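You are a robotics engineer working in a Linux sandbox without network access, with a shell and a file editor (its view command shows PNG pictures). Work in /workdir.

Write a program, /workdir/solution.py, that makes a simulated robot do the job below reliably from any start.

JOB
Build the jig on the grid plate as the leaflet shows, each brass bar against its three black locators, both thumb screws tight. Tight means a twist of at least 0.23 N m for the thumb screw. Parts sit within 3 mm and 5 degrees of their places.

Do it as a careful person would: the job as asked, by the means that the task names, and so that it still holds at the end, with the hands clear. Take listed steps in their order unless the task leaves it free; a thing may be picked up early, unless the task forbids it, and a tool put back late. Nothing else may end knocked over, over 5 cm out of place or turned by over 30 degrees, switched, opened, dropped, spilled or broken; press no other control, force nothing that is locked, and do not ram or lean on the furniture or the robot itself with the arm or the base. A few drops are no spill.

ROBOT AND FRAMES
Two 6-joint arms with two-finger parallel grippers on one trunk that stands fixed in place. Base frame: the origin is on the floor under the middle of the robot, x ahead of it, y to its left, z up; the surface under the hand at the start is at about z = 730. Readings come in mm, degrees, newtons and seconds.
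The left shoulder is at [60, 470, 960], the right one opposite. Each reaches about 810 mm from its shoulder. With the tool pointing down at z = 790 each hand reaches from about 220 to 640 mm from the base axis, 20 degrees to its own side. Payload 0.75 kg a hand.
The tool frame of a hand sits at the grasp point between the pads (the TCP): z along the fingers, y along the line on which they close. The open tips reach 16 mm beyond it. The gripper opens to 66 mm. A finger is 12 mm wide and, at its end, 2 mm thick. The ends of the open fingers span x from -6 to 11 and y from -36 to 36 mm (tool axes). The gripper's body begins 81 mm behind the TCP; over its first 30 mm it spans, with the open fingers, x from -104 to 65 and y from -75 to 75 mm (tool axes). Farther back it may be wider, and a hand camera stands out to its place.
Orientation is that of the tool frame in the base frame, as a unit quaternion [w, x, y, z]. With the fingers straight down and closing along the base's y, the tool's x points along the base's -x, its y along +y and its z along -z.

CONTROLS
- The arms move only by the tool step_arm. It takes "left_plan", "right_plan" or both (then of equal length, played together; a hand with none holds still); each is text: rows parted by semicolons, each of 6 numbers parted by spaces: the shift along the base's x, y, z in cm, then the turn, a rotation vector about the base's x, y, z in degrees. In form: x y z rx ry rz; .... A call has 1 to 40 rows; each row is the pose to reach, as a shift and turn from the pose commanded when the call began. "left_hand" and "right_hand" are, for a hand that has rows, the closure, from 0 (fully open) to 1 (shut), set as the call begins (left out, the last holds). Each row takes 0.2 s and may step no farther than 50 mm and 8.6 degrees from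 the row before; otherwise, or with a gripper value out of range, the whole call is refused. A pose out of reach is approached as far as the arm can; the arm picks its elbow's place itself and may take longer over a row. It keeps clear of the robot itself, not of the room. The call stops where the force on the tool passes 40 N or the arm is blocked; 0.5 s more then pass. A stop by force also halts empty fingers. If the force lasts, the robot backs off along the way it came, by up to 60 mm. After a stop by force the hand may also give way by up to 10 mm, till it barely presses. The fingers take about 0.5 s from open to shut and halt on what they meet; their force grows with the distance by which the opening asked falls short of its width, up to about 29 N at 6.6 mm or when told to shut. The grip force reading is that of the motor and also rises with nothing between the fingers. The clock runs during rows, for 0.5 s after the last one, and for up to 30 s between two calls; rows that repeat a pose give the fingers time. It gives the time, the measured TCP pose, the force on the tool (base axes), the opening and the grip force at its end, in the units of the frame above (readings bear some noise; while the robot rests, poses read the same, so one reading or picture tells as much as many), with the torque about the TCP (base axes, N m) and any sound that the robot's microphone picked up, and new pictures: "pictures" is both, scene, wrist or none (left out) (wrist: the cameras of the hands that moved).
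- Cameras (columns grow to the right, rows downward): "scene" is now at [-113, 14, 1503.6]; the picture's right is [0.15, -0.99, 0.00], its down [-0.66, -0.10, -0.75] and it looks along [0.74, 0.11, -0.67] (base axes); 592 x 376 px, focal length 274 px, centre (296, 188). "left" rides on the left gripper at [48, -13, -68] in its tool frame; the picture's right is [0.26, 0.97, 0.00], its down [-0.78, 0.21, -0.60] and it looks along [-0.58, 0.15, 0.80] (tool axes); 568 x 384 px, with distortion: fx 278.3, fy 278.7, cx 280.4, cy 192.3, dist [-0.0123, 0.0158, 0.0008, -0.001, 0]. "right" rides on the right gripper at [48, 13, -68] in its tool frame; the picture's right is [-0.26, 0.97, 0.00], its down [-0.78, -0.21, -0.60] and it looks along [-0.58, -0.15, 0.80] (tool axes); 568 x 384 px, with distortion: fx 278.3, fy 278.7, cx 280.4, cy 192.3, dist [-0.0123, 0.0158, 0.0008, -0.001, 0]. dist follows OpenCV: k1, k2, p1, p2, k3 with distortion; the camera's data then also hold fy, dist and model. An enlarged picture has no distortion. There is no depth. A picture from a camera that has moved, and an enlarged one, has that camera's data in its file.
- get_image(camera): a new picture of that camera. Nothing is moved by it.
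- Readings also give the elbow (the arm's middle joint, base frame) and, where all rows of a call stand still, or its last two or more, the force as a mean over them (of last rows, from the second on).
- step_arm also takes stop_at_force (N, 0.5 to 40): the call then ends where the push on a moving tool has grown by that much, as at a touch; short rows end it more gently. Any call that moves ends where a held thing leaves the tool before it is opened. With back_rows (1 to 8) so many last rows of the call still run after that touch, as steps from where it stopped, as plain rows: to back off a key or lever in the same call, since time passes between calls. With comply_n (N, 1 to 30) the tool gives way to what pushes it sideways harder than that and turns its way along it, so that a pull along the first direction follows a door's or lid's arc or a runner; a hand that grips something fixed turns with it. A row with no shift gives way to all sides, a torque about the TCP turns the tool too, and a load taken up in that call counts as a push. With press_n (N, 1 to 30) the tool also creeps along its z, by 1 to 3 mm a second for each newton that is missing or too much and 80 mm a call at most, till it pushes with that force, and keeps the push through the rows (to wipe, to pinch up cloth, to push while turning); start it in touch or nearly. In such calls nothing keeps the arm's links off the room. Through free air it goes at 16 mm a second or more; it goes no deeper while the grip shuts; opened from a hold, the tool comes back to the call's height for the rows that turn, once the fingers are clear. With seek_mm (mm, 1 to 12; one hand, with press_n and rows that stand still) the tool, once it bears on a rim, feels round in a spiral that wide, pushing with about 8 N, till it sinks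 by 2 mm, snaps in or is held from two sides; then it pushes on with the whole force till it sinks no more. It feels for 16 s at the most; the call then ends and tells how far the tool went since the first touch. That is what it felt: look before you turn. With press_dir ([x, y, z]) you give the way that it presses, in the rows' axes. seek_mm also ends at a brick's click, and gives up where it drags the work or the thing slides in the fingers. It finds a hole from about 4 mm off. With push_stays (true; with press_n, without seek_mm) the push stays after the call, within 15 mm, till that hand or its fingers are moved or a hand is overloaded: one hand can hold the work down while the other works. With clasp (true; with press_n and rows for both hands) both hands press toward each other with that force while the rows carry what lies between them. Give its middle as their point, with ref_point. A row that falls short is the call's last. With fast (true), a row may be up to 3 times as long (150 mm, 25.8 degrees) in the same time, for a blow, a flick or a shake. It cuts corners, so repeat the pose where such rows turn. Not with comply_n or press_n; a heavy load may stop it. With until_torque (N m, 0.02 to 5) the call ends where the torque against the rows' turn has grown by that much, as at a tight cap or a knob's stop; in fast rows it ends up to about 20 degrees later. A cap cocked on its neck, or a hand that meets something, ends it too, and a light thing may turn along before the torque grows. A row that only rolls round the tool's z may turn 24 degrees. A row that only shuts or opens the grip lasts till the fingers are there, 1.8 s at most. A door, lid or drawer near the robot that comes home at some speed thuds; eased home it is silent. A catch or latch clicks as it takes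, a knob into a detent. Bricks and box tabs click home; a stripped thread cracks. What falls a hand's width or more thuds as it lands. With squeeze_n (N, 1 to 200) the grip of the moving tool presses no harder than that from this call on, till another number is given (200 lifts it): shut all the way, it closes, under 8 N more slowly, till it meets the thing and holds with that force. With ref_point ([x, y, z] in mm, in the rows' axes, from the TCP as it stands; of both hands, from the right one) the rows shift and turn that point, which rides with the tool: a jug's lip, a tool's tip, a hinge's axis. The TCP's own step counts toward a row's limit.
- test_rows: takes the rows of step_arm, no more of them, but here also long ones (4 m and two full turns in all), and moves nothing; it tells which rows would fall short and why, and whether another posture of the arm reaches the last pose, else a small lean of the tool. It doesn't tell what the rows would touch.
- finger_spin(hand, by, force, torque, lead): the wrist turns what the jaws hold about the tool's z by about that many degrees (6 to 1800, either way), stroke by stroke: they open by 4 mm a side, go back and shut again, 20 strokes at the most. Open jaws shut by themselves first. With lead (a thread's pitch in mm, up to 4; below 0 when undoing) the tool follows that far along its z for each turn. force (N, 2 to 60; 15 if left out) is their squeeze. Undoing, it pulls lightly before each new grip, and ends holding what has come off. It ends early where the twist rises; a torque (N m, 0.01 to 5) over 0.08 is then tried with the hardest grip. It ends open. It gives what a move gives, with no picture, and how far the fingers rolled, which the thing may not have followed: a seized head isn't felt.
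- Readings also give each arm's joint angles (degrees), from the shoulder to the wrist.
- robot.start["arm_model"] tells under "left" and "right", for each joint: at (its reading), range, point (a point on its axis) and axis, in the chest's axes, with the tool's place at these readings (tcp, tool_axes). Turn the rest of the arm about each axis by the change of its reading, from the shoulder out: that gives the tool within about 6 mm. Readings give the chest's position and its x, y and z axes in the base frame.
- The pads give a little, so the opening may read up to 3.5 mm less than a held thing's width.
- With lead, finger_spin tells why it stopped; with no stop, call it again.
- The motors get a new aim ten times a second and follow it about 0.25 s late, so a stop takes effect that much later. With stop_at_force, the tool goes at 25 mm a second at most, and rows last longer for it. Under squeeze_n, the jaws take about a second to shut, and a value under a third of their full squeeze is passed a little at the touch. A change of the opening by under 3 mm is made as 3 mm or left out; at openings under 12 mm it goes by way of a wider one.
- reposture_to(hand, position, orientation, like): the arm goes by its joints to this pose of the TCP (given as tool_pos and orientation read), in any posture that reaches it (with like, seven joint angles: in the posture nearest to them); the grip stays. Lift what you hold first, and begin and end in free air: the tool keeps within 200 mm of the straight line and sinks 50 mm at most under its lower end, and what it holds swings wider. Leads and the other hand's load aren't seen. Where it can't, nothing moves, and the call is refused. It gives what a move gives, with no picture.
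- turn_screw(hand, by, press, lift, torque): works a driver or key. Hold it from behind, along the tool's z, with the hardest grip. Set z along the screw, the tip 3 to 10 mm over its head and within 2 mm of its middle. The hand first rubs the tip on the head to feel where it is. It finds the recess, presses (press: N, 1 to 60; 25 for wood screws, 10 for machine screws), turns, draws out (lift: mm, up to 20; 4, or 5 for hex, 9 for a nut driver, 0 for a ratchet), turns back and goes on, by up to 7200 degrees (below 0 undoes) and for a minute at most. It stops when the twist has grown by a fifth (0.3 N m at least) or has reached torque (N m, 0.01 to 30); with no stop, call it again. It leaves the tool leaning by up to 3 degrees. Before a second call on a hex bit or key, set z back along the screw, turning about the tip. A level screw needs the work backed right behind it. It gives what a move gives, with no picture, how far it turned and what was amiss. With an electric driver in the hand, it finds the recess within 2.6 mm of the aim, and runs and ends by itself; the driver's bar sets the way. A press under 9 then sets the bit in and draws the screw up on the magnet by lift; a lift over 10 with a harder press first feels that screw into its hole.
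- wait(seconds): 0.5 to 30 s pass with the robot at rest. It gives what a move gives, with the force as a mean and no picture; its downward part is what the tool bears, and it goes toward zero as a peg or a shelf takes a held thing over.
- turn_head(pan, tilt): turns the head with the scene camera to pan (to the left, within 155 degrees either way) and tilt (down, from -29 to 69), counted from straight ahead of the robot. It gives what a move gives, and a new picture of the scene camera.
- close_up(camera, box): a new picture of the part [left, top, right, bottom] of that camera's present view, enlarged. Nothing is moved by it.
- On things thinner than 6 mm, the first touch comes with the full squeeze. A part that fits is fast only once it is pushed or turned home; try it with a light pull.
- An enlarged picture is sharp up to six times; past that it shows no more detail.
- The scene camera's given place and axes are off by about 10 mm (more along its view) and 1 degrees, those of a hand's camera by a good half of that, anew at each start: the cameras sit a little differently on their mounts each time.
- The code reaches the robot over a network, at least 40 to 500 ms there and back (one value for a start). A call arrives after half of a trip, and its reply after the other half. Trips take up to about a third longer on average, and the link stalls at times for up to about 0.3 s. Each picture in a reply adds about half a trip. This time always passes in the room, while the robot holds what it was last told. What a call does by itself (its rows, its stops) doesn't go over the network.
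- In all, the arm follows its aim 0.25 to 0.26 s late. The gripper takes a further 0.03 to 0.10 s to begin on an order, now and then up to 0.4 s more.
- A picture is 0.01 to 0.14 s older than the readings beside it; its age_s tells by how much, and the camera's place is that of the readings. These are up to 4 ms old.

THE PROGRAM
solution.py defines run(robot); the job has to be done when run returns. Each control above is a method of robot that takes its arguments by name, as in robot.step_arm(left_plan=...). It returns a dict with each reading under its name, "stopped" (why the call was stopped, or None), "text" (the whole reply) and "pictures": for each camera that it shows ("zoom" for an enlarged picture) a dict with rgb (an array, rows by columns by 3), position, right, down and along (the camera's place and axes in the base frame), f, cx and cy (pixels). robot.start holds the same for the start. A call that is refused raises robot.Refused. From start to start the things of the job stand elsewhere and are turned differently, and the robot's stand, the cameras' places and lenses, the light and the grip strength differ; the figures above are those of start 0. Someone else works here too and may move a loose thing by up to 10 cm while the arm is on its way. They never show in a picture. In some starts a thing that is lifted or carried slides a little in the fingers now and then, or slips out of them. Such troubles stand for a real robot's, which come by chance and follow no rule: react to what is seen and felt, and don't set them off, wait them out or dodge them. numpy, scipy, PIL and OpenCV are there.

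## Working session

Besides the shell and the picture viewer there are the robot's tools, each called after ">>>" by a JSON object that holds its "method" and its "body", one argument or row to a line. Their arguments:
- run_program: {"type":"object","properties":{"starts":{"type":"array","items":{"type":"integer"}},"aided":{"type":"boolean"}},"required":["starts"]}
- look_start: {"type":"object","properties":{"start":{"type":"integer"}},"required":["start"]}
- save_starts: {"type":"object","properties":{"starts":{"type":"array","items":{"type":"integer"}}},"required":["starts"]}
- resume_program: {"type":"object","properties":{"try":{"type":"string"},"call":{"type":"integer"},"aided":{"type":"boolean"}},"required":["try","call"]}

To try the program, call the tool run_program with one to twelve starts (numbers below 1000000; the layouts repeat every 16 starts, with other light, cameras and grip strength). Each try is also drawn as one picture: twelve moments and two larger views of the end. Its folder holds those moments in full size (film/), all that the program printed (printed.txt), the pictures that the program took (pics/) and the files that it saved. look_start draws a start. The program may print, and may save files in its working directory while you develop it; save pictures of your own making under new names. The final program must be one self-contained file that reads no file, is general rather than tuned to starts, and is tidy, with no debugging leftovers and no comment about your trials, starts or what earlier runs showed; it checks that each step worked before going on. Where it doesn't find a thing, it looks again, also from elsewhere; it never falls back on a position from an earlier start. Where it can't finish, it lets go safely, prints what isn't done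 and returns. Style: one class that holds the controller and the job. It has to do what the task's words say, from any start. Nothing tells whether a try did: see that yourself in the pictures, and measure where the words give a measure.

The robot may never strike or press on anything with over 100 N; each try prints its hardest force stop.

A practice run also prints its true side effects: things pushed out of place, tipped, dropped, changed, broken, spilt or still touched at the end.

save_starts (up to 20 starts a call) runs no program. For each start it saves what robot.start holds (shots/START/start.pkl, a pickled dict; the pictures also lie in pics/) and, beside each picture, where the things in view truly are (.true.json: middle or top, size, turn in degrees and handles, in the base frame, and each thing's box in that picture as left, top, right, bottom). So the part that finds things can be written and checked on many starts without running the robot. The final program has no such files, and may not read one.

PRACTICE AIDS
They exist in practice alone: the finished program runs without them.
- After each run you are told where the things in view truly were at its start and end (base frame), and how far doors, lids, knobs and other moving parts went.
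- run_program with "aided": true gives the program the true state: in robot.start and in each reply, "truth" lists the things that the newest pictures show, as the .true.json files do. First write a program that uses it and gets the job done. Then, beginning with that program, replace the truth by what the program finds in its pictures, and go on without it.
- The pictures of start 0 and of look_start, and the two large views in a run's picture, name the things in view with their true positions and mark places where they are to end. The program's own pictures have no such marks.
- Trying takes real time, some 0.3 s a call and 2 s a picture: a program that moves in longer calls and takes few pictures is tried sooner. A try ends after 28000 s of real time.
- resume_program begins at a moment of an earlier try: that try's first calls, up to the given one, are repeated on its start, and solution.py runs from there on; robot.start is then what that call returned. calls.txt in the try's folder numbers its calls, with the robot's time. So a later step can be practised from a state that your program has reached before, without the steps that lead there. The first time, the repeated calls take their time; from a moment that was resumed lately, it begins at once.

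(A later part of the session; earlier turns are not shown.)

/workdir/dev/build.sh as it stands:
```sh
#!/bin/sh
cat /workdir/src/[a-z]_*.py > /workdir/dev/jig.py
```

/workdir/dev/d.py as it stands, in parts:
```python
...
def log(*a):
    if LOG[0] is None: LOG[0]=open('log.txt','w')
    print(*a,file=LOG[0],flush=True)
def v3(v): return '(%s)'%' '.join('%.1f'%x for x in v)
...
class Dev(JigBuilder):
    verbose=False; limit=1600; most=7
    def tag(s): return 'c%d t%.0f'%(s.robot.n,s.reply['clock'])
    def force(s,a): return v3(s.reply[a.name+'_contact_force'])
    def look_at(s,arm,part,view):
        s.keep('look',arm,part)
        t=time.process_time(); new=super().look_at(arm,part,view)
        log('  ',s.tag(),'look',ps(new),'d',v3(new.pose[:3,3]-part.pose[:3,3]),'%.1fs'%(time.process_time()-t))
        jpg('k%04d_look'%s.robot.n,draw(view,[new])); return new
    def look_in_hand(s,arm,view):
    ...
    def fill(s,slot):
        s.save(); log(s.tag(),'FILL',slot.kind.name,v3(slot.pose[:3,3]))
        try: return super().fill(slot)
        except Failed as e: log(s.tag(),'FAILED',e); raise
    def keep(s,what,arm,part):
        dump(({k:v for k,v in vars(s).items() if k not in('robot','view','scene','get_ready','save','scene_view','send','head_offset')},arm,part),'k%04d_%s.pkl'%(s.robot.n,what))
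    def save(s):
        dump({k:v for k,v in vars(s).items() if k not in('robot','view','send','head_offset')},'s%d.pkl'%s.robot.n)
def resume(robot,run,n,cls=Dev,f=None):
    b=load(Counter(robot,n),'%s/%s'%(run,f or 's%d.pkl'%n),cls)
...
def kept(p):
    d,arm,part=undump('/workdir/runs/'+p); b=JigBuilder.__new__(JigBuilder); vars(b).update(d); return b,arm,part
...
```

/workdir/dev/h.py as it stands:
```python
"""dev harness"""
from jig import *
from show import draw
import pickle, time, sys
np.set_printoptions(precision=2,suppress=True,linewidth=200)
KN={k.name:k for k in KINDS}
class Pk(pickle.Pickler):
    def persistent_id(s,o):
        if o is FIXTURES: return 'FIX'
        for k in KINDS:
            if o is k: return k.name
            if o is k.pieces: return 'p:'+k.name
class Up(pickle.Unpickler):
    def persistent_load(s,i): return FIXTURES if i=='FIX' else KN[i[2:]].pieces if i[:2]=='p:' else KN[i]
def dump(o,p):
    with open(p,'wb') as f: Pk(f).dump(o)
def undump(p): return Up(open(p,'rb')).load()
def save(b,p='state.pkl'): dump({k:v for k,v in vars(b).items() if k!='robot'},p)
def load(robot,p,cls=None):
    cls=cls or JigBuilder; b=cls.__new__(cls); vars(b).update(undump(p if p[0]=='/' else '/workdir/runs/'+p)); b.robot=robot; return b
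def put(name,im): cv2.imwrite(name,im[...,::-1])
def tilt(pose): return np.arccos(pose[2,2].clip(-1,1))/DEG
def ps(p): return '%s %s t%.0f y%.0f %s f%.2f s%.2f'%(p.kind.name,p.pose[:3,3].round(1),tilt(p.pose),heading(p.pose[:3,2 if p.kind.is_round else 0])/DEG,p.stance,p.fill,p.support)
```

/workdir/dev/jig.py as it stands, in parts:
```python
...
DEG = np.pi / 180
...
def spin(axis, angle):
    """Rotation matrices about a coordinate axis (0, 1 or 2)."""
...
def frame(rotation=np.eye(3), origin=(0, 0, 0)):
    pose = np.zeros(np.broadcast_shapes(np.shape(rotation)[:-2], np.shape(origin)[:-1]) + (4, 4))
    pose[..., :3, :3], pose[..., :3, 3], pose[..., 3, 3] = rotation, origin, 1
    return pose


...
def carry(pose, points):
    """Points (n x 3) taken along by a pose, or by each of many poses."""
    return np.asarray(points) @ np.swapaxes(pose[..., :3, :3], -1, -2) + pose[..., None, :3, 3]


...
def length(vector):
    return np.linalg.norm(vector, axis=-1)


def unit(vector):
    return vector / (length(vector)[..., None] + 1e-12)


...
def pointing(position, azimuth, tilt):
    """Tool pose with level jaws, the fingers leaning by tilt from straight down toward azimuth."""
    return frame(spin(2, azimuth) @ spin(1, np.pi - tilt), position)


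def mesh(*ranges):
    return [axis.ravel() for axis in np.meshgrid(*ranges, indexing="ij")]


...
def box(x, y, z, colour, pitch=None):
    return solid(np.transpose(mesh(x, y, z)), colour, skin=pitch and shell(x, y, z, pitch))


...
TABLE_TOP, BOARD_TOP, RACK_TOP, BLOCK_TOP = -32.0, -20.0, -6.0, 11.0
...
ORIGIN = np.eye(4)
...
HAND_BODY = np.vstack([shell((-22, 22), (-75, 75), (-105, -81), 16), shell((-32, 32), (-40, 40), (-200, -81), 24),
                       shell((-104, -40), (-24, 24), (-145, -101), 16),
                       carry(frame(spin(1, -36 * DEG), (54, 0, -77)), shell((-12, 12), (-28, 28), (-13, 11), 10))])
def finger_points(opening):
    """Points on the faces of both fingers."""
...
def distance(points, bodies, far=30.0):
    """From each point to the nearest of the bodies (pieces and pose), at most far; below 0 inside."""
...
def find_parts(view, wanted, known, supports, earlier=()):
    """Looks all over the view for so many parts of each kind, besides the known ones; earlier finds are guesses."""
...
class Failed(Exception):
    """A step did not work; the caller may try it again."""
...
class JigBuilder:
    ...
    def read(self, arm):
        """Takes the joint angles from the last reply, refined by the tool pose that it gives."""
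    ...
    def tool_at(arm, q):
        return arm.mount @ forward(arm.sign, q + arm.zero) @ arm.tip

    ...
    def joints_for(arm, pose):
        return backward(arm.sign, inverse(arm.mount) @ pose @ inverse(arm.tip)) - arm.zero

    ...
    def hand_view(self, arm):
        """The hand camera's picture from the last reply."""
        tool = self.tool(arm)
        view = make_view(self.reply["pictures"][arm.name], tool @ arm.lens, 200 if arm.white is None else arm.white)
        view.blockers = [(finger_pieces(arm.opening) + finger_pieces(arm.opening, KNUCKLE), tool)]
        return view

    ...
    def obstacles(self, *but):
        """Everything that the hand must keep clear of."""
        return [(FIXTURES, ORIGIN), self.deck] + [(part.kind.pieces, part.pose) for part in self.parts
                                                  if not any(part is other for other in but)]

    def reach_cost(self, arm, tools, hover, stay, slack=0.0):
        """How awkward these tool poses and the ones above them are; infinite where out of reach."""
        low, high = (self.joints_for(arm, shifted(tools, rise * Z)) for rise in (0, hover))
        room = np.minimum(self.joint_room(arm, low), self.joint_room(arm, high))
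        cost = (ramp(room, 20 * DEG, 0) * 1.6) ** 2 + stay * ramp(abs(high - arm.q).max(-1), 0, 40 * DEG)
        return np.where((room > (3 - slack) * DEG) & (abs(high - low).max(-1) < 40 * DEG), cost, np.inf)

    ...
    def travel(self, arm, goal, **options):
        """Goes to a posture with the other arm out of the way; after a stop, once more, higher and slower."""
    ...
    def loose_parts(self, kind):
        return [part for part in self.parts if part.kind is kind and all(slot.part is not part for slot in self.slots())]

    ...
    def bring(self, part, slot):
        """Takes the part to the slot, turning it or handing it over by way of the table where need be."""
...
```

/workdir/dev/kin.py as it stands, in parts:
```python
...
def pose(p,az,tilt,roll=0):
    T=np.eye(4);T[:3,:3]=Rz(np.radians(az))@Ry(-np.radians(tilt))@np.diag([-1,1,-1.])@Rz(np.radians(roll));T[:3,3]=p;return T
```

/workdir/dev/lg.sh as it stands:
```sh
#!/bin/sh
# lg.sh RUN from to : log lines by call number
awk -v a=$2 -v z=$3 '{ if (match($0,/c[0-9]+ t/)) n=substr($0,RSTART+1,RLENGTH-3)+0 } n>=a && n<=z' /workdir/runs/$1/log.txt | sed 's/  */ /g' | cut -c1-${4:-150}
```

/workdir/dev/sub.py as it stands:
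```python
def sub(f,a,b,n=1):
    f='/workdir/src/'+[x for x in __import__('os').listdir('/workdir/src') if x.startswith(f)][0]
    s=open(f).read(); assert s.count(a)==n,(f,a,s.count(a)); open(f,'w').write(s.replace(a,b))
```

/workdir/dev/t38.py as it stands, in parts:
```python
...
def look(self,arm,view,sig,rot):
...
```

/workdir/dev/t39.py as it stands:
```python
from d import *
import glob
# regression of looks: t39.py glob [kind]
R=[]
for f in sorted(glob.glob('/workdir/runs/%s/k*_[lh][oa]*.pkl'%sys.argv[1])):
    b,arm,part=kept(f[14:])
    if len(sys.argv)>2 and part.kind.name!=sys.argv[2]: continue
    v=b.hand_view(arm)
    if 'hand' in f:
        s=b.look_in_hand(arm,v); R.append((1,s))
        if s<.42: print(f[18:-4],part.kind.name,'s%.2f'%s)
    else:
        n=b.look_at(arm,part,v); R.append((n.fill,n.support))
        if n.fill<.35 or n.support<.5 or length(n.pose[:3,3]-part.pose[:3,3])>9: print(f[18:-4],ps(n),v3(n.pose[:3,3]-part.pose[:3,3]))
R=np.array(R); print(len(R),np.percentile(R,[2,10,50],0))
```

View /workdir/pics/a.png

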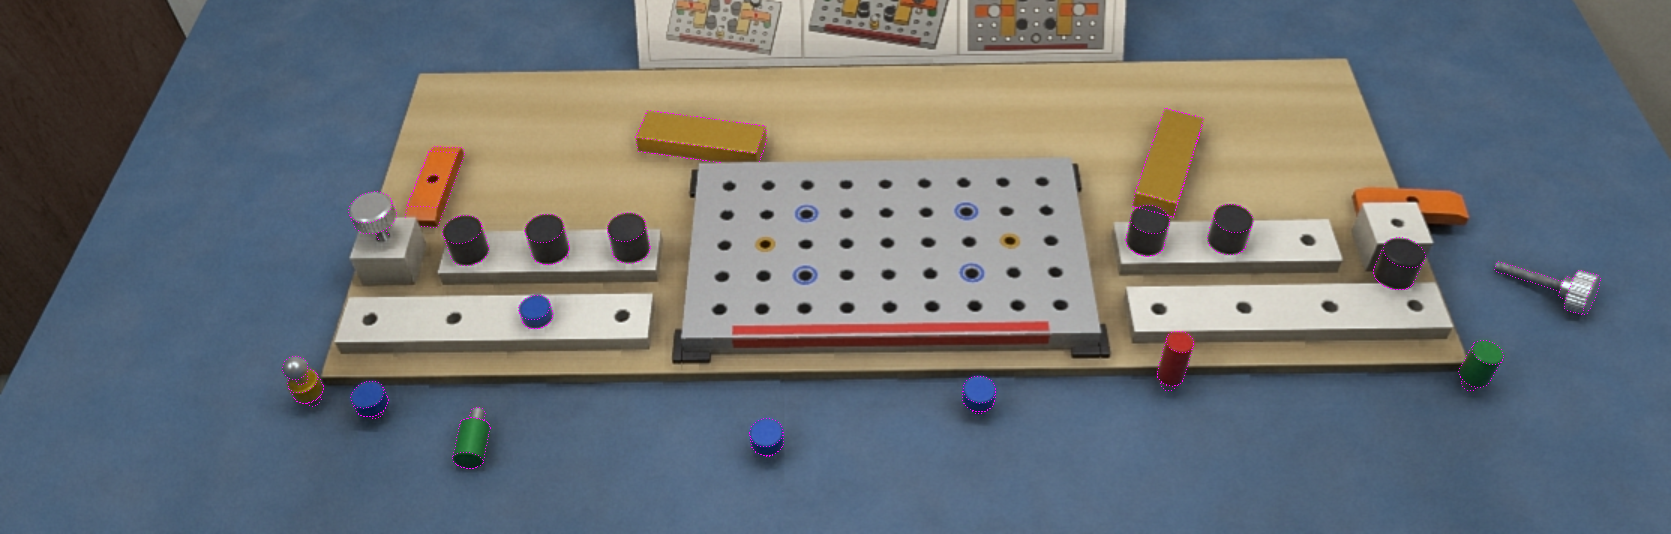

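```bash
cd /workdir/dev; cat > e1.py <<'E'
from sub import sub
sub('d','''view.f / length(view.pose[:3, 3])) | 1''','''view.f / min(np.median(view.depth), 1500)) | 1''')
sub('n','''    def clear_way(self''','''    def vantage(self, spot, bearing):
        """An arm and a posture in which its camera looks down on the spot, a little from that bearing."""
        azimuths, tilts = mesh(np.arange(0, 360, 15) * DEG, np.arange(-48, 49, 8) * DEG)
        tools = pointing(spot, azimuths, tilts) @ frame(origin=(20, 0, -115))
        gaps = distance(carry(tools, np.vstack([HAND_BODY, finger_points(66)])), self.obstacles()).min(1)
        costs = [8 * length(unit((tools @ arm.lens)[:, :3, 3] - spot) - spin(2, bearing) @ spin(1, 15 * DEG) @ Z)
                 + self.reach_cost(arm, tools, 0, 1) + np.where(gaps > 20, 0, np.inf) for arm in self.arms]
        which, best = divmod(np.argmin(costs), len(tools))
        if not np.isfinite(costs[which][best]):
            return None, None
        return self.arms[which], self.joints_for(self.arms[which], tools[best])

    def clear_way(self''')
sub('o','''    @staticmethod
    def grips_as''','''    def seek(self, kind, near, bearing):
        """Searches the work area with the hands' cameras for one more part of this kind, starting near a point."""
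        spots = np.transpose(mesh([-190, -30, 120], np.arange(-480, 481, 160), [BOARD_TOP]))
        for spot in [near, *spots[np.argsort(length(spots - near))]]:
            arm, posture = self.vantage(spot, bearing)
            if arm:
                self.travel(arm, posture, hold=2, opening=66, pictures="wrist")
                view = self.hand_view(arm)
                view.blockers += self.obstacles()
                for part in find_parts(view, [(kind, 1)], self.parts, self.obstacles()):
                    part = self.look_at(arm, part, self.hand_view(arm))
                    if part.fill > 0.25 and part.support > 0.42:
                        self.parts.append(part)
                        return part
        raise Failed("no loose %s is seen" % kind.name)

    @staticmethod
    def grips_as''')
sub('q','''    def fill(self, slot):
        """Brings a part into the slot, first of all one that lies on the plate, and tightens it if it is a screw."""
        if not slot.part:
            parts, side = self.loose_parts(slot.kind), np.sign(slot.pose[1, 3])
            if not parts:
                raise Failed("no loose %s is seen" % slot.kind.name)
            parts.sort(key=lambda part: np.inf if (abs(part.pose[:2, 3]) < [90, 150]).all() else part.pose[1, 3] * side)
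            part = parts[-1 - slot.failures // 3 % len(parts)]
            self.bring(part, slot)
''','''    def choose_part(self, slot):
        """A loose part for the slot, first of all one that lies on the plate; a doubtful one gets a closer look."""
        parts, side, bearing = self.loose_parts(slot.kind), np.sign(slot.pose[1, 3]), 2.4 * slot.failures
        if not parts:
            return self.seek(slot.kind, np.array([0, 350 * side, BOARD_TOP]), bearing)
        parts.sort(key=lambda part: np.inf if (abs(part.pose[:2, 3]) < [90, 150]).all() else part.pose[1, 3] * side)
        part = parts[-1 - slot.failures // 3 % len(parts)]
        if part.fill > 0.4 and part.support > 0.52 and not slot.failures:
            return part
        self.parts = [other for other in self.parts if other is not part]
        return self.seek(slot.kind, carry(part.pose, [part.kind.middle])[0], bearing)

    def fill(self, slot):
        """Brings a part into the slot, and tightens it if it is a screw."""
        if not slot.part:
            part = self.choose_part(slot)
            self.bring(part, slot)
''')
E
python e1.py; sh build.sh; cat > t40.py <<'E'
from d import *
b,_,_=kept('027_start9/k0348_survey.pkl') if 0 else (load(None,'027_start9/s357.pkl'),0,0)
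for spot in np.transpose(mesh([-190, -30, 120], np.arange(-480, 481, 160), [BOARD_TOP])):
    t=time.time(); arm,q=b.vantage(spot,0)
    if arm: T=b.tool_at(arm,q); print(spot,arm.name,(q/DEG).round(),'ray %.0f'%(np.arccos(unit((T@arm.lens)[:3,3]-spot)[2])/DEG),T[2,3].round(),'%.1f'%(time.time()-t))
    else: print(spot,None)
E
python t40.py
```

```text
[-190. -480.  -20.] right [-18.  24. 105.  15.  80.  14.] ray 12 88.0 0.0
[-190. -320.  -20.] right [  5.  23. 108.  27.  75.  30.] ray 12 88.0 0.0
[-190. -160.  -20.] right [  47.   13.  114.    2.   45. -140.] ray 14 97.0 0.0
[-190.    0.  -20.] left [  64.   45.   59.  -11.   71. -132.] ray 13 97.0 0.0
[-190.  160.  -20.] left [  54.   20.  103.  -11.   51. -140.] ray 13 97.0 0.0
[-190.  320.  -20.] left [19. 29. 98. 13. 83. 25.] ray 12 88.0 0.0
[-190.  480.  -20.] left [ -2.  25. 103.   2.  84.   8.] ray 12 88.0 0.0
[ -30. -480.  -20.] right [ -9.  20. 104.  14.  49. 142.] ray 14 97.0 0.0
[ -30. -320.  -20.] right [ 3. 50. 56. 26. 98. 36.] ray 12 88.0 0.0
[ -30. -160.  -20.] right [  32.   33.   81.    5.   57. -157.] ray 14 97.0 0.0
[-30.   0. -20.] right [  45.   60.   30.    5.   80. -160.] ray 14 97.0 0.0
[-30. 160. -20.] left [  40.   40.   69.   -8.   65. -157.] ray 13 97.0 0.0
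[-30. 320. -20.] left [ 11.  55.  48.  16. 103.  38.] ray 12 88.0 0.0
[-30. 480. -20.] left [  1.  20. 103.   1.  50. 145.] ray 13 97.0 0.0
[ 120. -480.  -20.] right [ -7.  48.  54.  12.  70. 146.] ray 14 97.0 0.0
[ 120. -320.  -20.] right [  8.  51.  48.  12.  73. 147.] ray 14 97.0 0.0
[ 120. -160.  -20.] right [ 22.  54.  42.  14.  67. 160.] ray 7 96.0 0.0
[120.   0. -20.] right [ 30.  61.  35.  25.  54. 148.] ray 12 88.0 0.0
[120. 160. -20.] left [ 26.  56.  42.  11.  64. 138.] ray 5 93.0 0.0
[120. 320. -20.] left [ 17.  58.  35.  -2.  80. 164.] ray 13 97.0 0.0
[120. 480. -20.] left [  1.  49.  51.  -0.  74. 147.] ray 13 97.0 0.0
```

```bash
cd /workdir/dev; cat > e1.py <<'E'
from sub import sub
sub('m','''        self.scene = None
''','''        self.scene = None
        self.deck = ([box((-400, 170), (-700, 700), (0, 835), "robot")], ORIGIN)
''')
sub('m','''        self.deck = ([box((-400, 170), (-700, 700), (0, 835), "robot")], to_world)
''','''        self.deck = (self.deck[0], to_world)
''')
sub('m','''class JigBuilder:''','''MISHAPS = (Failed, ValueError, IndexError, cv2.error)


class JigBuilder:''')
sub('q','''            except Failed as trouble:
                print(trouble)''','''            except MISHAPS as trouble:
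                print(trouble)''')
sub('q','''        except Failed as trouble:
            print("stopped''','''        except MISHAPS as trouble:
            print("stopped''')
sub('q','''                except Failed as trouble:
                    print("while''','''                except MISHAPS as trouble:
                    print("while''')
E
python e1.py; sh build.sh
python - <<'E'
s=open('d.py').read()
s=s.replace("""        except Failed as e: log(s.tag(),'FAILED',e); raise
""","""        except Failed as e: log(s.tag(),'FAILED',e); raise
        except Enough: raise
        except Exception as e: log(s.tag(),'FAILED CRASH',traceback.format_exc()); raise
    def seek(s,kind,near,bearing):
        log('  ',s.tag(),'seek',kind.name,v3(near)); return super().seek(kind,near,bearing)
""").replace("limit=1600","limit=1750")
open('d.py','w').write(s)
E
```

```text
(no output)
```

>>> {"method": "run_program", "body": {
  "starts": [2,6,7,8],
  "aided": true
}}

```text
start 2: the program ran to its end; ended at 1164 s after 508 calls; force stops 0; side effects: none; picture: runs/028_start2/film.png
truly, at the start (base frame, mm): rest pad middle [396.0, 361.0, 742.0], turned 73.0 degrees; rest pad middle [391.0, 245.0, 742.0], turned -28.0 degrees; locator middle [521.0, 170.0, 763.0], turned -90.0 degrees; locator middle [488.0, 221.0, 761.0], turned 142.0 degrees; locator middle [521.0, 290.0, 763.0], turned -90.0 degrees; heel post middle [408.0, 224.0, 744.0], turned 96.0 degrees; brass bar middle [651.0, 147.0, 750.0], turned 14.0 degrees; strap clamp middle [687.0, 336.0, 748.0], turned -137.0 degrees; rest pad middle [365.0, -117.0, 742.0], turned 87.0 degrees; rest pad middle [370.0, -78.0, 742.0], turned 94.0 degrees; locator middle [401.0, -239.0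, 749.0], turned 16.0 degrees; locator middle [521.0, -270.0, 763.0], turned -90.0 degrees; locator middle [374.0, -354.0, 744.0], turned -90.0 degrees; heel post middle [387.0, -179.0, 750.0], turned -148.0 degrees; brass bar middle [607.0, -239.0, 750.0], turned -136.0 degrees; strap clamp middle [589.0, -396.0, 748.0], turned 59.0 degrees
truly, at the end (base frame, mm): rest pad middle [550.0, 40.0, 762.0], turned -14.0 degrees; rest pad middle [489.0, 40.0, 762.0], turned -30.0 degrees; locator middle [489.0, 10.0, 769.0], turned 164.0 degrees; locator middle [549.0, 10.0, 769.0], turned 117.0 degrees; locator middle [580.0, 40.0, 769.0], turned -61.0 degrees; heel post middle [519.0, 100.0, 770.0], turned 176.0 degrees; brass bar middle [516.0, 40.0, 782.0], turned 90.0 degrees; strap clamp middle [519.0, 69.0, 796.0], turned 91.0 degrees; locator middle [490.0, -50.0, 769.0], turned -76.0 degrees; locator middle [549.0, -50.0, 769.0], turned -122.0 degrees; locator middle [579.0, -80.0, 769.0], turned -139.0 degrees; brass bar middle [515.0, -80.0, 782.0], turned -90.0 degrees; strap clamp middle [519.0, -110.0, 796.0], turned 90.0 degrees; datum ball middle [459.0, -20.0, 774.0], turned 30.0 degrees; setting post middle [579.0, -20.0, 776.0], turned -165.0 degrees; thumb screw middle [519.0, 70.0, 789.0], turned 128.0 degrees
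c508 t1164 filled 20 failures 0

start 6: the program ran to its end; ended at 1252 s after 542 calls; force stops 0; side effects: none; picture: runs/028_start6/film.png
truly, at the start (base frame, mm): rest pad middle [375.0, -55.0, 742.0], turned -171.0 degrees; rest pad middle [338.0, 312.0, 741.0], turned -107.0 degrees; locator middle [521.0, 170.0, 763.0], turned -90.0 degrees; locator middle [521.0, 230.0, 763.0], turned -90.0 degrees; locator middle [521.0, 290.0, 763.0], turned -90.0 degrees; heel post middle [459.0, 170.0, 764.0], turned -127.0 degrees; brass bar middle [602.0, 189.0, 750.0], turned -124.0 degrees; strap clamp middle [683.0, 267.0, 748.0], turned -96.0 degrees; rest pad middle [393.0, 44.0, 742.0], turned 139.0 degrees; rest pad middle [400.0, -172.0, 742.0], turned -112.0 degrees; locator middle [521.0, -210.0, 763.0], turned -90.0 degrees; locator middle [521.0, -270.0, 763.0], turned -90.0 degrees; locator middle [376.0, -283.0, 744.0], turned -77.0 degrees; heel post middle [369.0, -343.0, 750.0], turned 82.0 degrees; brass bar middle [624.0, -230.0, 750.0], turned -90.0 degrees; strap clamp middle [609.0, -359.0, 748.0], turned -90.0 degrees
truly, at the end (base frame, mm): rest pad middle [549.0, 39.0, 762.0], turned 168.0 degrees; locator middle [489.0, 10.0, 769.0], turned -67.0 degrees; locator middle [549.0, 10.0, 769.0], turned -26.0 degrees; locator middle [580.0, 39.0, 769.0], turned -119.0 degrees; heel post middle [520.0, 100.0, 770.0], turned 137.0 degrees; brass bar middle [516.0, 40.0, 782.0], turned -90.0 degrees; strap clamp middle [519.0, 70.0, 796.0], turned -91.0 degrees; rest pad middle [490.0, 40.0, 762.0], turned 134.0 degrees; locator middle [489.0, -50.0, 769.0], turned 11.0 degrees; locator middle [549.0,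 -50.0, 769.0], turned 178.0 degrees; brass bar middle [515.0, -80.0, 782.0], turned -90.0 degrees; strap clamp middle [518.0, -110.0, 796.0], turned -90.0 degrees; datum ball middle [459.0, -20.0, 774.0], turned 20.0 degrees; setting post middle [579.0, -21.0, 776.0], turned -4.0 degrees; thumb screw middle [520.0, 70.0, 789.0], turned -31.0 degrees; thumb screw middle [519.0, -110.0, 789.0], turned 154.0 degrees
c542 t1251 filled 20 failures 0

start 7: the program ran to its end; ended at 1615 s after 650 calls; force stops 0; side effects: none; picture: runs/028_start7/film.png
truly, at the start (base frame, mm): rest pad middle [452.0, 344.0, 742.0], turned 66.0 degrees; rest pad middle [474.0, 441.0, 742.0], turned 144.0 degrees; locator middle [571.0, 220.0, 763.0], turned -90.0 degrees; locator middle [453.0, 274.0, 749.0], turned 32.0 degrees; locator middle [571.0, 340.0, 763.0], turned -90.0 degrees; heel post middle [418.0, 42.0, 750.0], turned -48.0 degrees; brass bar middle [674.0, 240.0, 750.0], turned -90.0 degrees; strap clamp middle [763.0, 309.0, 748.0], turned -17.0 degrees; rest pad middle [418.0, -359.0, 742.0], turned 21.0 degrees; rest pad middle [449.0, -16.0, 742.0], turned 91.0 degrees; locator middle [461.0, -179.0, 749.0], turned 120.0 degrees; locator middle [571.0, -220.0, 763.0], turned -90.0 degrees; locator middle [460.0, -338.0, 746.0], turned -91.0 degrees; heel post middle [530.0, -380.0, 750.0], turned 103.0 degrees; brass bar middle [674.0, -180.0, 750.0], turned -90.0 degrees; strap clamp middle [735.0, -275.0, 748.0], turned 114.0 degrees
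truly, at the end (base frame, mm): rest pad middle [539.0, 90.0, 762.0], turned -26.0 degrees; rest pad middle [599.0, 90.0, 762.0], turned -165.0 degrees; locator middle [539.0, 60.0, 769.0], turned -171.0 degrees; locator middle [599.0, 60.0, 769.0], turned 136.0 degrees; locator middle [629.0, 91.0, 769.0], turned -140.0 degrees; heel post middle [569.0, 150.0, 770.0], turned -42.0 degrees; brass bar middle [566.0, 90.0, 782.0], turned -90.0 degrees; strap clamp middle [568.0, 121.0, 796.0], turned -92.0 degrees; locator middle [540.0, 0.0, 769.0], turned -179.0 degrees; locator middle [600.0, 1.0, 769.0], turned 135.0 degrees; locator middle [630.0, -29.0, 769.0], turned 165.0 degrees; brass bar middle [566.0, -30.0, 782.0], turned -89.0 degrees; strap clamp middle [569.0, -61.0, 796.0], turned -89.0 degrees; datum ball middle [509.0, 30.0, 774.0], turned 170.0 degrees; setting post middle [629.0, 31.0, 776.0], turned -118.0 degrees; thumb screw middle [569.0, 120.0, 789.0], turned -91.0 degrees
the pad is not held well
the right arm was stopped in row 9 (right hand): the held thing left the tool; the commanded pose is now the measured one
the red pin is not where it was
the brass bar does not sit in its place
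the right arm was stopped in row 6 (right hand): the held thing left the tool; the commanded pose is now the measured one
the strap is not where it was
no hand can take the thumb screw
the right arm was stopped in row 6 (right hand): the held thing left the tool; the commanded pose is now the measured one
ENOUGH
c650 t1614 filled 19 failures 8

start 8: the program ran to its end; ended at 1275 s after 563 calls; force stops 0; side effects: none; picture: runs/028_start8/film.png
truly, at the start (base frame, mm): rest pad middle [408.0, -54.0, 742.0], turned 13.0 degrees; rest pad middle [368.0, 158.0, 742.0], turned 117.0 degrees; locator middle [489.0, 168.0, 763.0], turned 157.0 degrees; locator middle [521.0, 230.0, 763.0], turned -90.0 degrees; locator middle [404.0, 314.0, 749.0], turned 130.0 degrees; heel post middle [398.0, 230.0, 750.0], turned 52.0 degrees; brass bar middle [609.0, 182.0, 750.0], turned -82.0 degrees; strap clamp middle [585.0, 316.0, 748.0], turned 110.0 degrees; rest pad middle [378.0, -414.0, 742.0], turned 17.0 degrees; rest pad middle [366.0, -89.0, 742.0], turned 24.0 degrees; locator middle [521.0, -210.0, 763.0], turned -90.0 degrees; locator middle [521.0, -270.0, 763.0], turned -90.0 degrees; locator middle [521.0, -330.0, 763.0], turned -90.0 degrees; heel post middle [409.0, -393.0, 744.0], turned 49.0 degrees; brass bar middle [653.0, -158.0, 750.0], turned -175.0 degrees; strap clamp middle [594.0, -294.0, 748.0], turned 25.0 degrees
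truly, at the end (base frame, mm): rest pad middle [489.0, 40.0, 762.0], turned 47.0 degrees; rest pad middle [549.0, 40.0, 762.0], turned 77.0 degrees; locator middle [489.0, 10.0, 769.0], turned -147.0 degrees; locator middle [549.0, 9.0, 769.0], turned -134.0 degrees; locator middle [579.0, 39.0, 769.0], turned 63.0 degrees; heel post middle [519.0, 100.0, 770.0], turned -52.0 degrees; brass bar middle [515.0, 40.0, 782.0], turned -90.0 degrees; strap clamp middle [519.0, 70.0, 796.0], turned 90.0 degrees; locator middle [489.0, -50.0, 769.0], turned -176.0 degrees; locator middle [549.0, -50.0, 769.0], turned 5.0 degrees; locator middle [579.0, -80.0, 769.0], turned -57.0 degrees; heel post middle [518.0, -140.0, 770.0], turned 35.0 degrees; brass bar middle [514.0, -80.0, 782.0], turned 90.0 degrees; strap clamp middle [517.0, -110.0, 796.0], turned 89.0 degrees; datum ball middle [459.0, -20.0, 774.0], turned -109.0 degrees; setting post middle [579.0, -21.0, 776.0], turned -15.0 degrees
the pad is not where it was
the right arm was stopped in row 6 (right hand): the held thing left the tool; the commanded pose is now the measured one
the heel post does not sit in its place
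c563 t1274 filled 20 failures 4
```

```bash
cd /workdir; grep -n "FAILED\|STOP\|REACH\|seek" runs/028_start{2,6,7,8}/log.txt | sed 's/  */ /g; s/runs.028_//' | cut -c1-150; for s in 2 6 7 8; do echo; grep "stroke" runs/028_start$s/log.txt | awk '{for(i=1;i<=NF;i++) if($i=="Tz") printf "%s%s ", ($(i+3)<5?"|":""), $(i+1); if($(NF-8)>5) g=$0} END{print ""}'; grep stroke runs/028_start$s/log.txt | tail -1 | sed 's/  */ /g'; done
```

```text
start2/log.txt:186: c414 t830 seek thumb screw (-118.3 329.2 -16.3)
start7/log.txt:39:c66 t163 FAILED the pad is not held well
start7/log.txt:44: c83 t188 seek pad (-182.0 -251.6 -14.0)
start7/log.txt:102: c215 t516 STOP the right arm was stopped in row 9 (right hand): the held thing left the tool; the command
start7/log.txt:103:c215 t516 FAILED the right arm was stopped in row 9 (right hand): the held thing left the tool; the commanded pose is now the measu
start7/log.txt:107: c222 t521 seek locator (77.6 -128.0 13.0)
start7/log.txt:148: c319 t771 REACH
start7/log.txt:149: c320 t772 REACH
start7/log.txt:150: c321 t774 REACH
start7/log.txt:152:c323 t779 FAILED the red pin is not where it was
start7/log.txt:156: c332 t788 seek red pin (31.4 -13.3 32.7)
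start7/log.txt:204:c441 t1068 FAILED the brass bar does not sit in its place
start7/log.txt:210: c450 t1076 seek brass bar (-3.8 62.4 15.4)
start7/log.txt:222: c476 t1150 STOP the right arm was stopped in row 6 (right hand): the held thing left the tool; the command
start7/log.txt:223:c476 t1150 FAILED the right arm was stopped in row 6 (right hand): the held thing left the tool; the commanded pose is now the meas
start7/log.txt:228: c484 t1156 seek brass bar (100.6 -212.4 -12.0)
start7/log.txt:253:c532 t1277 FAILED the strap is not where it was
start7/log.txt:260: c541 t1286 seek strap (180.5 -307.7 -13.9)
start7/log.txt:307:c621 t1543 FAILED no hand can take the thumb screw
start7/log.txt:314: c629 t1550 seek thumb screw (38.3 -382.8 -3.3)
start7/log.txt:325: c650 t1614 STOP the right arm was stopped in row 6 (right hand): the held thing left the tool; the command
start7/log.txt:326:c650 t1614 FAILED the right arm was stopped in row 6 (right hand): the held thing left the tool; the commanded pose is now the meas
start8/log.txt:35:c53 t114 FAILED the pad is not where it was
start8/log.txt:39: c62 t119 seek pad (-206.5 -353.0 -21.0)
start8/log.txt:78: c155 t308 STOP the right arm was stopped in row 6 (right hand): the held thing left the tool; the command
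start8/log.txt:79:c155 t308 FAILED the right arm was stopped in row 6 (right hand): the held thing left the tool; the commanded pose is now the measur
start8/log.txt:83: c162 t311 seek locator (64.1 -332.2 -5.9)
start8/log.txt:163:c348 t715 FAILED the heel post does not sit in its place
start8/log.txt:207: c436 t882 seek strap (-1.6 -92.1 34.0)

|0.06 0.19 0.18 0.19 0.17 0.2 0.19 0.21 0.16 0.23 0.46 0.57 0.58 |0.18 0.16 0.14 0.17 0.19 0.16 0.15 0.13 0.24 0.62 0.58 
 c499 t1157 stroke n37 4.6s Tz 0.58 g 32.8 F (-15.6 -16.9 1.2) miss (0.7 -0.7 1.1) 1.0deg

|0.13 0.18 0.2 0.11 0.18 0.15 0.16 0.16 0.13 0.17 0.18 0.55 0.63 |0.16 0.16 0.17 0.17 0.16 0.18 0.17 0.16 0.27 0.4 0.5 0.44 
 c533 t1243 stroke n37 4.6s Tz 0.44 g 26.9 F (-15.7 -16.6 0.9) miss (1.6 -1.8 0.7) 0.2deg

|0.13 0.17 0.07 0.13 0.17 0.15 0.18 0.15 0.21 0.19 0.47 0.57 
 c619 t1538 stroke n31 5.5s Tz 0.57 g 30.1 F (-19.9 8.4 0.8) miss (-0.8 -3.2 1.7) 0.5deg

|0.13 0.17 0.19 0.2 0.16 0.11 0.22 0.21 0.17 0.19 0.47 0.36 0.5 |0.17 0.18 0.17 0.2 0.2 0.16 0.2 0.21 0.24 0.41 0.5 0.53 
 c554 t1266 stroke n37 4.7s Tz 0.53 g 20.3 F (-12.4 -12.3 -0.6) miss (-1.5 1.1 0.4) 0.8deg
```

```bash
cd /workdir; sh dev/lg.sh 028_start7 55 90 130; echo ...; sh dev/lg.sh 028_start7 205 240 130; echo ...; sh dev/lg.sh 028_start7 285 365 130
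```

```text
 c55 t131 entered after 12
 c59 t138 look pad [30.5 60. 0.6] t0 y-30 seated f0.33 s0.79 d (0.5 -0.0 0.6) 0.5s
c59 t138 FILL pad (30.0 -60.0 0.0)
 plan right c2.0 tilt40 az70 op40 direct 0.9s
 c61 t148 look pad [-154.1 -390. -20.2] t0 y135 level f0.68 s0.78 d (-2.9 -0.8 -0.2) 0.5s
 plan right c2.4 tilt40 az69 op40 direct 0.9s
 c65 t158 hand s0.46 w20.5 (1.5 1.9 -1.4) 1.3deg
 c66 t163 hand s0.08 w20.5 (-0.2 0.1 -0.4) 1.7deg
c66 t163 FAILED the pad is not held well
c83 t188 survey 5.2s 20
 pad [-182. -251.6 -20. ] t0 y36 level f0.88 s0.83
 thumb screw [ 32.4 -392. -9.1] t65 y55 askew f0.65 s0.67
c83 t188 FILL pad (30.0 -60.0 0.0)
 c83 t188 seek pad (-182.0 -251.6 -14.0)
 c84 t200 look pad [-182. -252.5 -20. ] t0 y-165 level f0.89 s0.57 d (0.0 0.0 0.0) 0.5s
 plan right c2.1 tilt40 az-5 op40 direct 0.8s
 c85 t206 look pad [-182.4 -252.2 -20.1] t0 y-154 level f0.68 s0.87 d (-0.4 0.3 -0.1) 0.5s
 plan right c2.4 tilt40 az-4 op40 direct 0.9s
...
 c208 t492 look locator [30.7 29.6 0.3] t0 y-65 seated f0.81 s0.93 d (0.7 -0.4 0.3) 0.6s
c208 t492 FILL locator (30.0 -30.0 0.0)
 plan right c1.6 tilt45 az65 op46 direct 0.9s
 c210 t502 look locator [ 1. -249.9 -6.3] t0 y5 seated f0.82 s0.81 d (-0.7 0.1 -0.9) 0.5s
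 plan right c2.2 tilt45 az60 op46 direct 0.8s
 c214 t512 hand s0.43 w26.7 (0.5 0.9 0.1) 0.5deg
 c215 t516 STOP the right arm was stopped in row 9 (right hand): the held thing left the tool; the command
c215 t516 FAILED the right arm was stopped in row 9 (right hand): the held thing left the tool; the commanded pose is now the meas
c222 t521 survey 5.2s 20
 locator [ 77.6 -127.9 26. ] t180 y-40 inverted f0.76 s0.92
c222 t521 FILL locator (30.0 -30.0 0.0)
 c222 t521 seek locator (77.6 -128.0 13.0)
 c223 t534 look locator [ 77.8 -128.2 26. ] t180 y-41 inverted f0.71 s0.82 d (0.0 -0.0 -0.0) 0.5s
 plan right c6.1 tilt50 az8 op46 via (-185.0 -242.0 -18.0)askew 11.7s
 c224 t552 look locator [ 77. -128.1 25.8] t180 y-36 inverted f0.84 s0.59 d (-0.8 0.2 -0.2) 0.5s
 plan right c7.1 tilt50 az6 op46 via (-185.0 -242.0 -18.0)askew 0.2s
 c230 t564 hand s0.68 w26.7 (0.8 -0.8 0.3) 0.4deg
 c231 t569 hand s0.74 w26.7 (-0.2 -0.1 0.5) 0.5deg
 c239 t584 look locator [-184.3 -242.1 -18.2] t89 y-91 askew f0.83 s0.72 d (1.9 0.1 0.2) 0.5s
 plan right c1.7 tilt44 az86 op46 direct 0.4s
 c240 t590 look locator [-185.3 -241.3 -18.8] t87 y-90 askew f0.80 s0.63 d (-1.1 0.8 -0.6) 0.6s
 plan right c1.9 tilt42 az88 op46 direct 0.5s
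...
 c288 t705 hand s0.70 w26.7 (0.8 1.5 0.2) 0.7deg
 c289 t708 hand s0.65 w26.7 (-1.4 -0.9 -2.2) 2.3deg
 c291 t712 entered after 2
 c295 t720 look locator [-29.6 -29.6 0. ] t0 y107 seated f0.89 s0.82 d (0.4 0.4 0.0) 0.6s
c302 t726 survey 4.7s 20
c302 t726 FILL red pin (60.0 0.0 0.0)
 plan right c3.3 tilt60 az75 op36 direct 1.0s
 c303 t738 look red pin [ -99.1 -301.8 -8.1] t0 y-133 level f0.69 s0.65 d (-1.8 0.3 -0.1) 0.6s
 plan right c4.0 tilt60 az81 op36 direct 1.1s
 c310 t754 hand s0.76 w16.7 (2.8 1.1 0.5) 0.3deg
 c311 t758 hand s0.78 w16.7 (-0.6 -0.7 0.1) 0.1deg
 c317 t768 entered after 6
 c319 t771 REACH
 c320 t772 REACH
 c321 t774 REACH
 c323 t779 look red pin [49. 7.2 15.1] t88 y80 askew f0.00 s0.36 d (-11.0 7.2 15.1) 0.8s
c323 t779 FAILED the red pin is not where it was
c332 t788 survey 6.1s 20
 red pin [ 12.2 -12.7 38.4] t107 y-2 askew f0.43 s0.40
c332 t788 FILL red pin (60.0 0.0 0.0)
 c332 t788 seek red pin (31.4 -13.3 32.7)
 c333 t803 look red pin [54.1 -2.9 12.4] t36 y-148 askew f0.67 s0.78 d (0.2 0.0 -0.3) 0.7s
 plan left c5.7 tilt41 az-63 op36 direct 0.3s
 c334 t808 look red pin [ 38.4 -21.4 34.3] t102 y77 askew f0.55 s0.38 d (-15.7 -18.6 21.9) 0.7s
 plan left c12.1 tilt42 az-62 op36 via (-167.7 265.0 -23.0)askew 14.1s
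 c338 t832 hand s0.45 w17.0 (-1.3 4.8 5.3) 55.4deg
 c339 t838 hand s0.73 w17.0 (0.2 0.2 -0.9) 4.4deg
 c346 t851 look red pin [-198.6 240.3 -23.3] t89 y29 askew f0.89 s0.85 d (-31.9 -24.4 -1.3) 0.6s
 plan left c2.8 tilt34 az-153 op36 direct 0.4s
 c347 t854 look red pin [-198. 240.4 -23.6] t89 y29 askew f0.89 s0.82 d (0.5 0.1 -0.3) 0.6s
 plan left c4.1 tilt34 az-159 op36 direct 0.5s
 c351 t864 hand s0.83 w17.0 (0.3 -0.4 -0.7) 1.8deg
 c352 t868 hand s0.77 w17.0 (-0.2 0.3 -0.2) 2.1deg
 c358 t878 entered after 6
 c362 t886 look red pin [60.5 -0.3 0.5] t0 y-140 seated f0.75 s0.92 d (0.5 -0.3 0.5) 0.6s
c362 t886 FILL datum ball (-60.0 0.0 0.0)
 plan left c0.9 tilt35 az45 op38 direct 1.4s
 c363 t894 look datum ball [-140.8 395.1 -20.1] t0 y-153 level f0.67 s0.75 d (0.8 0.2 -0.1) 0.6s
 plan left c1.3 tilt35 az53 op38 direct 1.4s
```

```bash
cd /workdir; sh dev/lg.sh 028_start7 415 575 130; echo ...; sh dev/lg.sh 028_start7 620 660 130
```

```text
 c417 t1016 entered after 11
 c421 t1024 look heel post [ 0.5 -119.7 0.5] t0 y-29 seated f0.72 s0.85 d (0.5 0.3 0.5) 0.6s
c428 t1029 survey 3.1s 20
c428 t1029 FILL brass bar (-4.0 60.0 12.0)
 plan left c0.5 tilt35 az0 op50 direct 0.2s
 c429 t1040 look brass bar [105.6 210.1 -20.1] t0 y-0 level f0.88 s0.77 d (0.4 -0.3 -0.3) 0.3s
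 plan left c1.8 tilt40 az0 op50 direct 0.2s
 c433 t1050 hand s0.62 w31.3 (1.7 0.6 0.1) 0.4deg
 c434 t1053 hand s0.40 w31.3 (-0.1 -0.7 0.1) 1.0deg
 c441 t1068 look brass bar [-8.1 62. 12. ] t0 y2 level f0.81 s0.75 d (-6.1 3.2 -0.1) 0.3s
c441 t1068 FAILED the brass bar does not sit in its place
 in_place False pad [30. 60. 0.] t0 y0 seated f0.33 s0.79
 in_place False pad [-30. 60. 0.] t0 y0 seated f0.23 s0.60
c450 t1076 survey 2.9s 20
 brass bar [-3.8 62.4 7.4] t0 y4 level f0.65 s0.64
c450 t1076 FILL brass bar (-4.0 60.0 12.0)
 c450 t1076 seek brass bar (-3.8 62.4 15.4)
 c451 t1088 look brass bar [-8. 61.6 12.1] t1 y2 level f0.79 s0.83 d (4.7 0.2 0.0) 0.3s
 plan left c0.8 tilt25 az1 op50 direct 0.2s
 c452 t1094 look brass bar [-7.7 61.9 12. ] t0 y2 level f0.82 s0.70 d (0.3 0.3 -0.1) 0.3s
 plan left c1.2 tilt30 az2 op50 direct 0.2s
 c459 t1108 hand s0.70 w31.3 (0.9 -0.5 -0.6) 0.2deg
 c460 t1110 hand s0.73 w31.3 (-0.0 -0.0 -0.0) 0.0deg
 c467 t1126 look brass bar [-2.9 59.4 11.5] t0 y-0 level f0.89 s0.86 d (-1.1 0.5 -0.2) 0.3s
c467 t1126 FILL brass bar (-4.0 -60.0 12.0)
 plan right c2.0 tilt40 az-0 op50 direct 0.1s
 c469 t1136 look brass bar [ 105.5 -210.4 -20. ] t0 y0 level f0.78 s0.64 d (0.3 -0.4 -0.1) 0.3s
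 plan right c3.1 tilt45 az0 op50 direct 0.1s
 c476 t1150 STOP the right arm was stopped in row 6 (right hand): the held thing left the tool; the command
c476 t1150 FAILED the right arm was stopped in row 6 (right hand): the held thing left the tool; the commanded pose is now the mea
 in_place True brass bar [-3.6 59.4 12. ] t0 y-0 level f0.89 s0.86
c484 t1156 survey 2.5s 20
 brass bar [ 100.6 -212.4 -20. ] t0 y0 level f0.86 s0.82
c484 t1156 FILL brass bar (-4.0 -60.0 12.0)
 c484 t1156 seek brass bar (100.6 -212.4 -12.0)
 c485 t1167 look brass bar [ 101. -213. -20.] t0 y0 level f0.83 s0.93 d (-0.0 -0.0 -0.0) 0.2s
 plan right c1.9 tilt40 az0 op50 direct 0.1s
 c486 t1172 look brass bar [ 100.4 -212.6 -20. ] t0 y0 level f0.82 s0.65 d (-0.6 0.4 -0.0) 0.3s
 plan right c3.1 tilt45 az0 op50 direct 0.1s
 c493 t1187 hand s0.46 w31.3 (0.3 0.1 0.4) 0.4deg
 c494 t1190 hand s0.39 w31.3 (0.1 -0.1 0.1) 0.4deg
 c500 t1204 look brass bar [ -3.5 -59.6 12.3] t1 y0 level f0.72 s0.73 d (-3.0 0.5 0.0) 0.3s
 in_place True brass bar [-3.8 59.5 12. ] t0 y-0 level f0.89 s0.86
 in_place True brass bar [ -3.5 -59.9 12. ] t0 y1 level f0.72 s0.73
c507 t1210 survey 2.5s 20
c507 t1210 FILL strap (0.0 90.0 28.0)
 plan left c2.0 tilt45 az-17 op42 direct 0.1s
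 c508 t1220 look strap [195.2 279. -20. ] t0 y162 level f0.88 s0.75 d (0.5 -0.3 -0.0) 0.3s
 plan left c3.7 tilt45 az-18 op42 direct 0.1s
 c515 t1234 hand s0.65 w23.5 (0.9 0.3 0.5) 0.3deg
 c516 t1239 hand s0.49 w23.5 (-0.0 0.6 -0.2) 0.4deg
 c523 t1252 look strap [ 1.4 90.6 28. ] t0 y90 level f0.60 s0.75 d (-0.4 1.0 -1.1) 0.3s
c523 t1252 FILL strap (0.0 -90.0 28.0)
 plan None 0.1s
 turn right c3.7 tilt50 az-16 by50
 c525 t1262 look strap [ 165.9 -306. -20. ] t0 y114 level f0.87 s0.75 d (-0.4 -0.4 -0.1) 0.3s
 plan None 0.1s
 turn right c5.0 tilt50 az-16 by50
 c532 t1277 look strap [ 199. -313.4 -20. ] t0 y164 level f0.69 s0.33 d (33.0 -7.5 0.1) 0.4s
c532 t1277 FAILED the strap is not where it was
 in_place True brass bar [ -3.5 -59.9 12. ] t0 y1 level f0.72 s0.73
 in_place True strap [ 0.5 91. 28. ] t0 y90 level f0.60 s0.75
c541 t1286 survey 1.9s 20
 strap [ 180.6 -307.7 -19.9] t0 y163 level f0.92 s0.82
 in_place True brass bar [-3.8 59.5 12. ] t0 y-0 level f0.89 s0.86
c541 t1286 FILL strap (0.0 -90.0 28.0)
 c541 t1286 seek strap (180.5 -307.7 -13.9)
 c542 t1296 look strap [ 180.1 -307.8 -19.9] t0 y163 level f0.86 s0.82 d (-7.4 2.2 0.0) 0.2s
 plan right c3.4 tilt50 az-16 op42 direct 0.1s
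 c543 t1301 look strap [ 180.1 -308. -20. ] t0 y164 level f0.77 s0.56 d (0.1 -0.2 -0.1) 0.3s
 plan right c4.8 tilt50 az-16 op42 direct 0.1s
 c550 t1315 hand s0.45 w23.5 (0.6 -0.1 0.3) 0.6deg
 c551 t1320 hand s0.33 w23.8 (-0.1 -1.3 -1.3) 2.0deg
 c557 t1332 look strap [ -0.4 -89.8 28. ] t0 y-90 level f0.87 s0.76 d (-0.4 -0.2 -0.4) 0.3s
 in_place True strap [ 0.6 91. 28. ] t0 y90 level f0.60 s0.75
 in_place True strap [ -0.4 -91. 28. ] t0 y90 level f0.87 s0.76
c564 t1337 survey 2.2s 20
 in_place True brass bar [-3.7 59.5 12. ] t0 y-0 level f0.89 s0.86
 in_place True brass bar [ -3.4 -59.9 12. ] t0 y1 level f0.72 s0.73
c564 t1337 FILL thumb screw (0.0 90.0 40.0)
 plan left c0.0 tilt35 az-41 op48 direct 0.5s
 c565 t1346 look thumb screw [ 2. 370.3 26.1] t0 y-10 seated f0.57 s0.81 d (0.9 0.2 0.1) 0.6s
 plan left c1.0 tilt40 az-41 op48 direct 0.6s
 c571 t1360 hand s0.78 w28.9 (0.8 -0.9 -0.4) 0.7deg
 c572 t1363 hand s0.69 w28.9 (-0.8 -0.0 -0.4) 0.4deg
...
c621 t1543 FILL thumb screw (0.0 -90.0 40.0)
 plan None 0.3s
 turn None
 plan None 0.4s
c621 t1543 FAILED no hand can take the thumb screw
 in_place True strap [ -0.3 -90.9 28. ] t0 y90 level f0.87 s0.76
c629 t1550 survey 2.0s 20
 in_place True brass bar [-4.3 59.8 12. ] t0 y0 level f0.89 s0.86
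 in_place True brass bar [ -3.3 -59.7 12. ] t0 y1 level f0.72 s0.73
 in_place True strap [-1.6 91.1 28. ] t0 y88 level f0.60 s0.75
c629 t1550 FILL thumb screw (0.0 -90.0 40.0)
 c629 t1550 seek thumb screw (38.3 -382.8 -3.3)
 c630 t1559 look thumb screw [ 26.8 -391.7 -5.1] t88 y30 askew f0.85 s0.55 d (-0.0 -0.0 0.1) 0.4s
 plan right c8.2 tilt15 az113 op42 via (-178.7 -266.0 -18.0)askew 5.5s
 c631 t1569 look thumb screw [ 25.5 -391.5 -5.5] t88 y30 askew f0.82 s0.66 d (-1.2 0.2 -0.3) 0.6s
 plan right c10.2 tilt12 az109 op42 via (-178.7 -266.0 -18.0)askew 0.3s
 c638 t1585 hand s0.69 w28.9 (-0.1 -0.2 -1.5) 2.5deg
 c639 t1588 hand s0.57 w28.9 (0.1 -0.1 -0.0) 0.6deg
 c644 t1599 look thumb screw [-175.1 -265.9 -18.6] t77 y118 askew f0.68 s0.53 d (3.0 0.2 0.5) 0.5s
 plan right c0.1 tilt42 az-65 op48 direct 0.4s
 c645 t1603 look thumb screw [-175.2 -266.3 -18.9] t78 y117 askew f0.65 s0.48 d (-0.1 -0.5 -0.3) 0.5s
 plan right c0.8 tilt43 az-62 op48 direct 0.4s
 c650 t1614 STOP the right arm was stopped in row 6 (right hand): the held thing left the tool; the command
c650 t1614 FAILED the right arm was stopped in row 6 (right hand): the held thing left the tool; the commanded pose is now the mea
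c650 t1614 END
```

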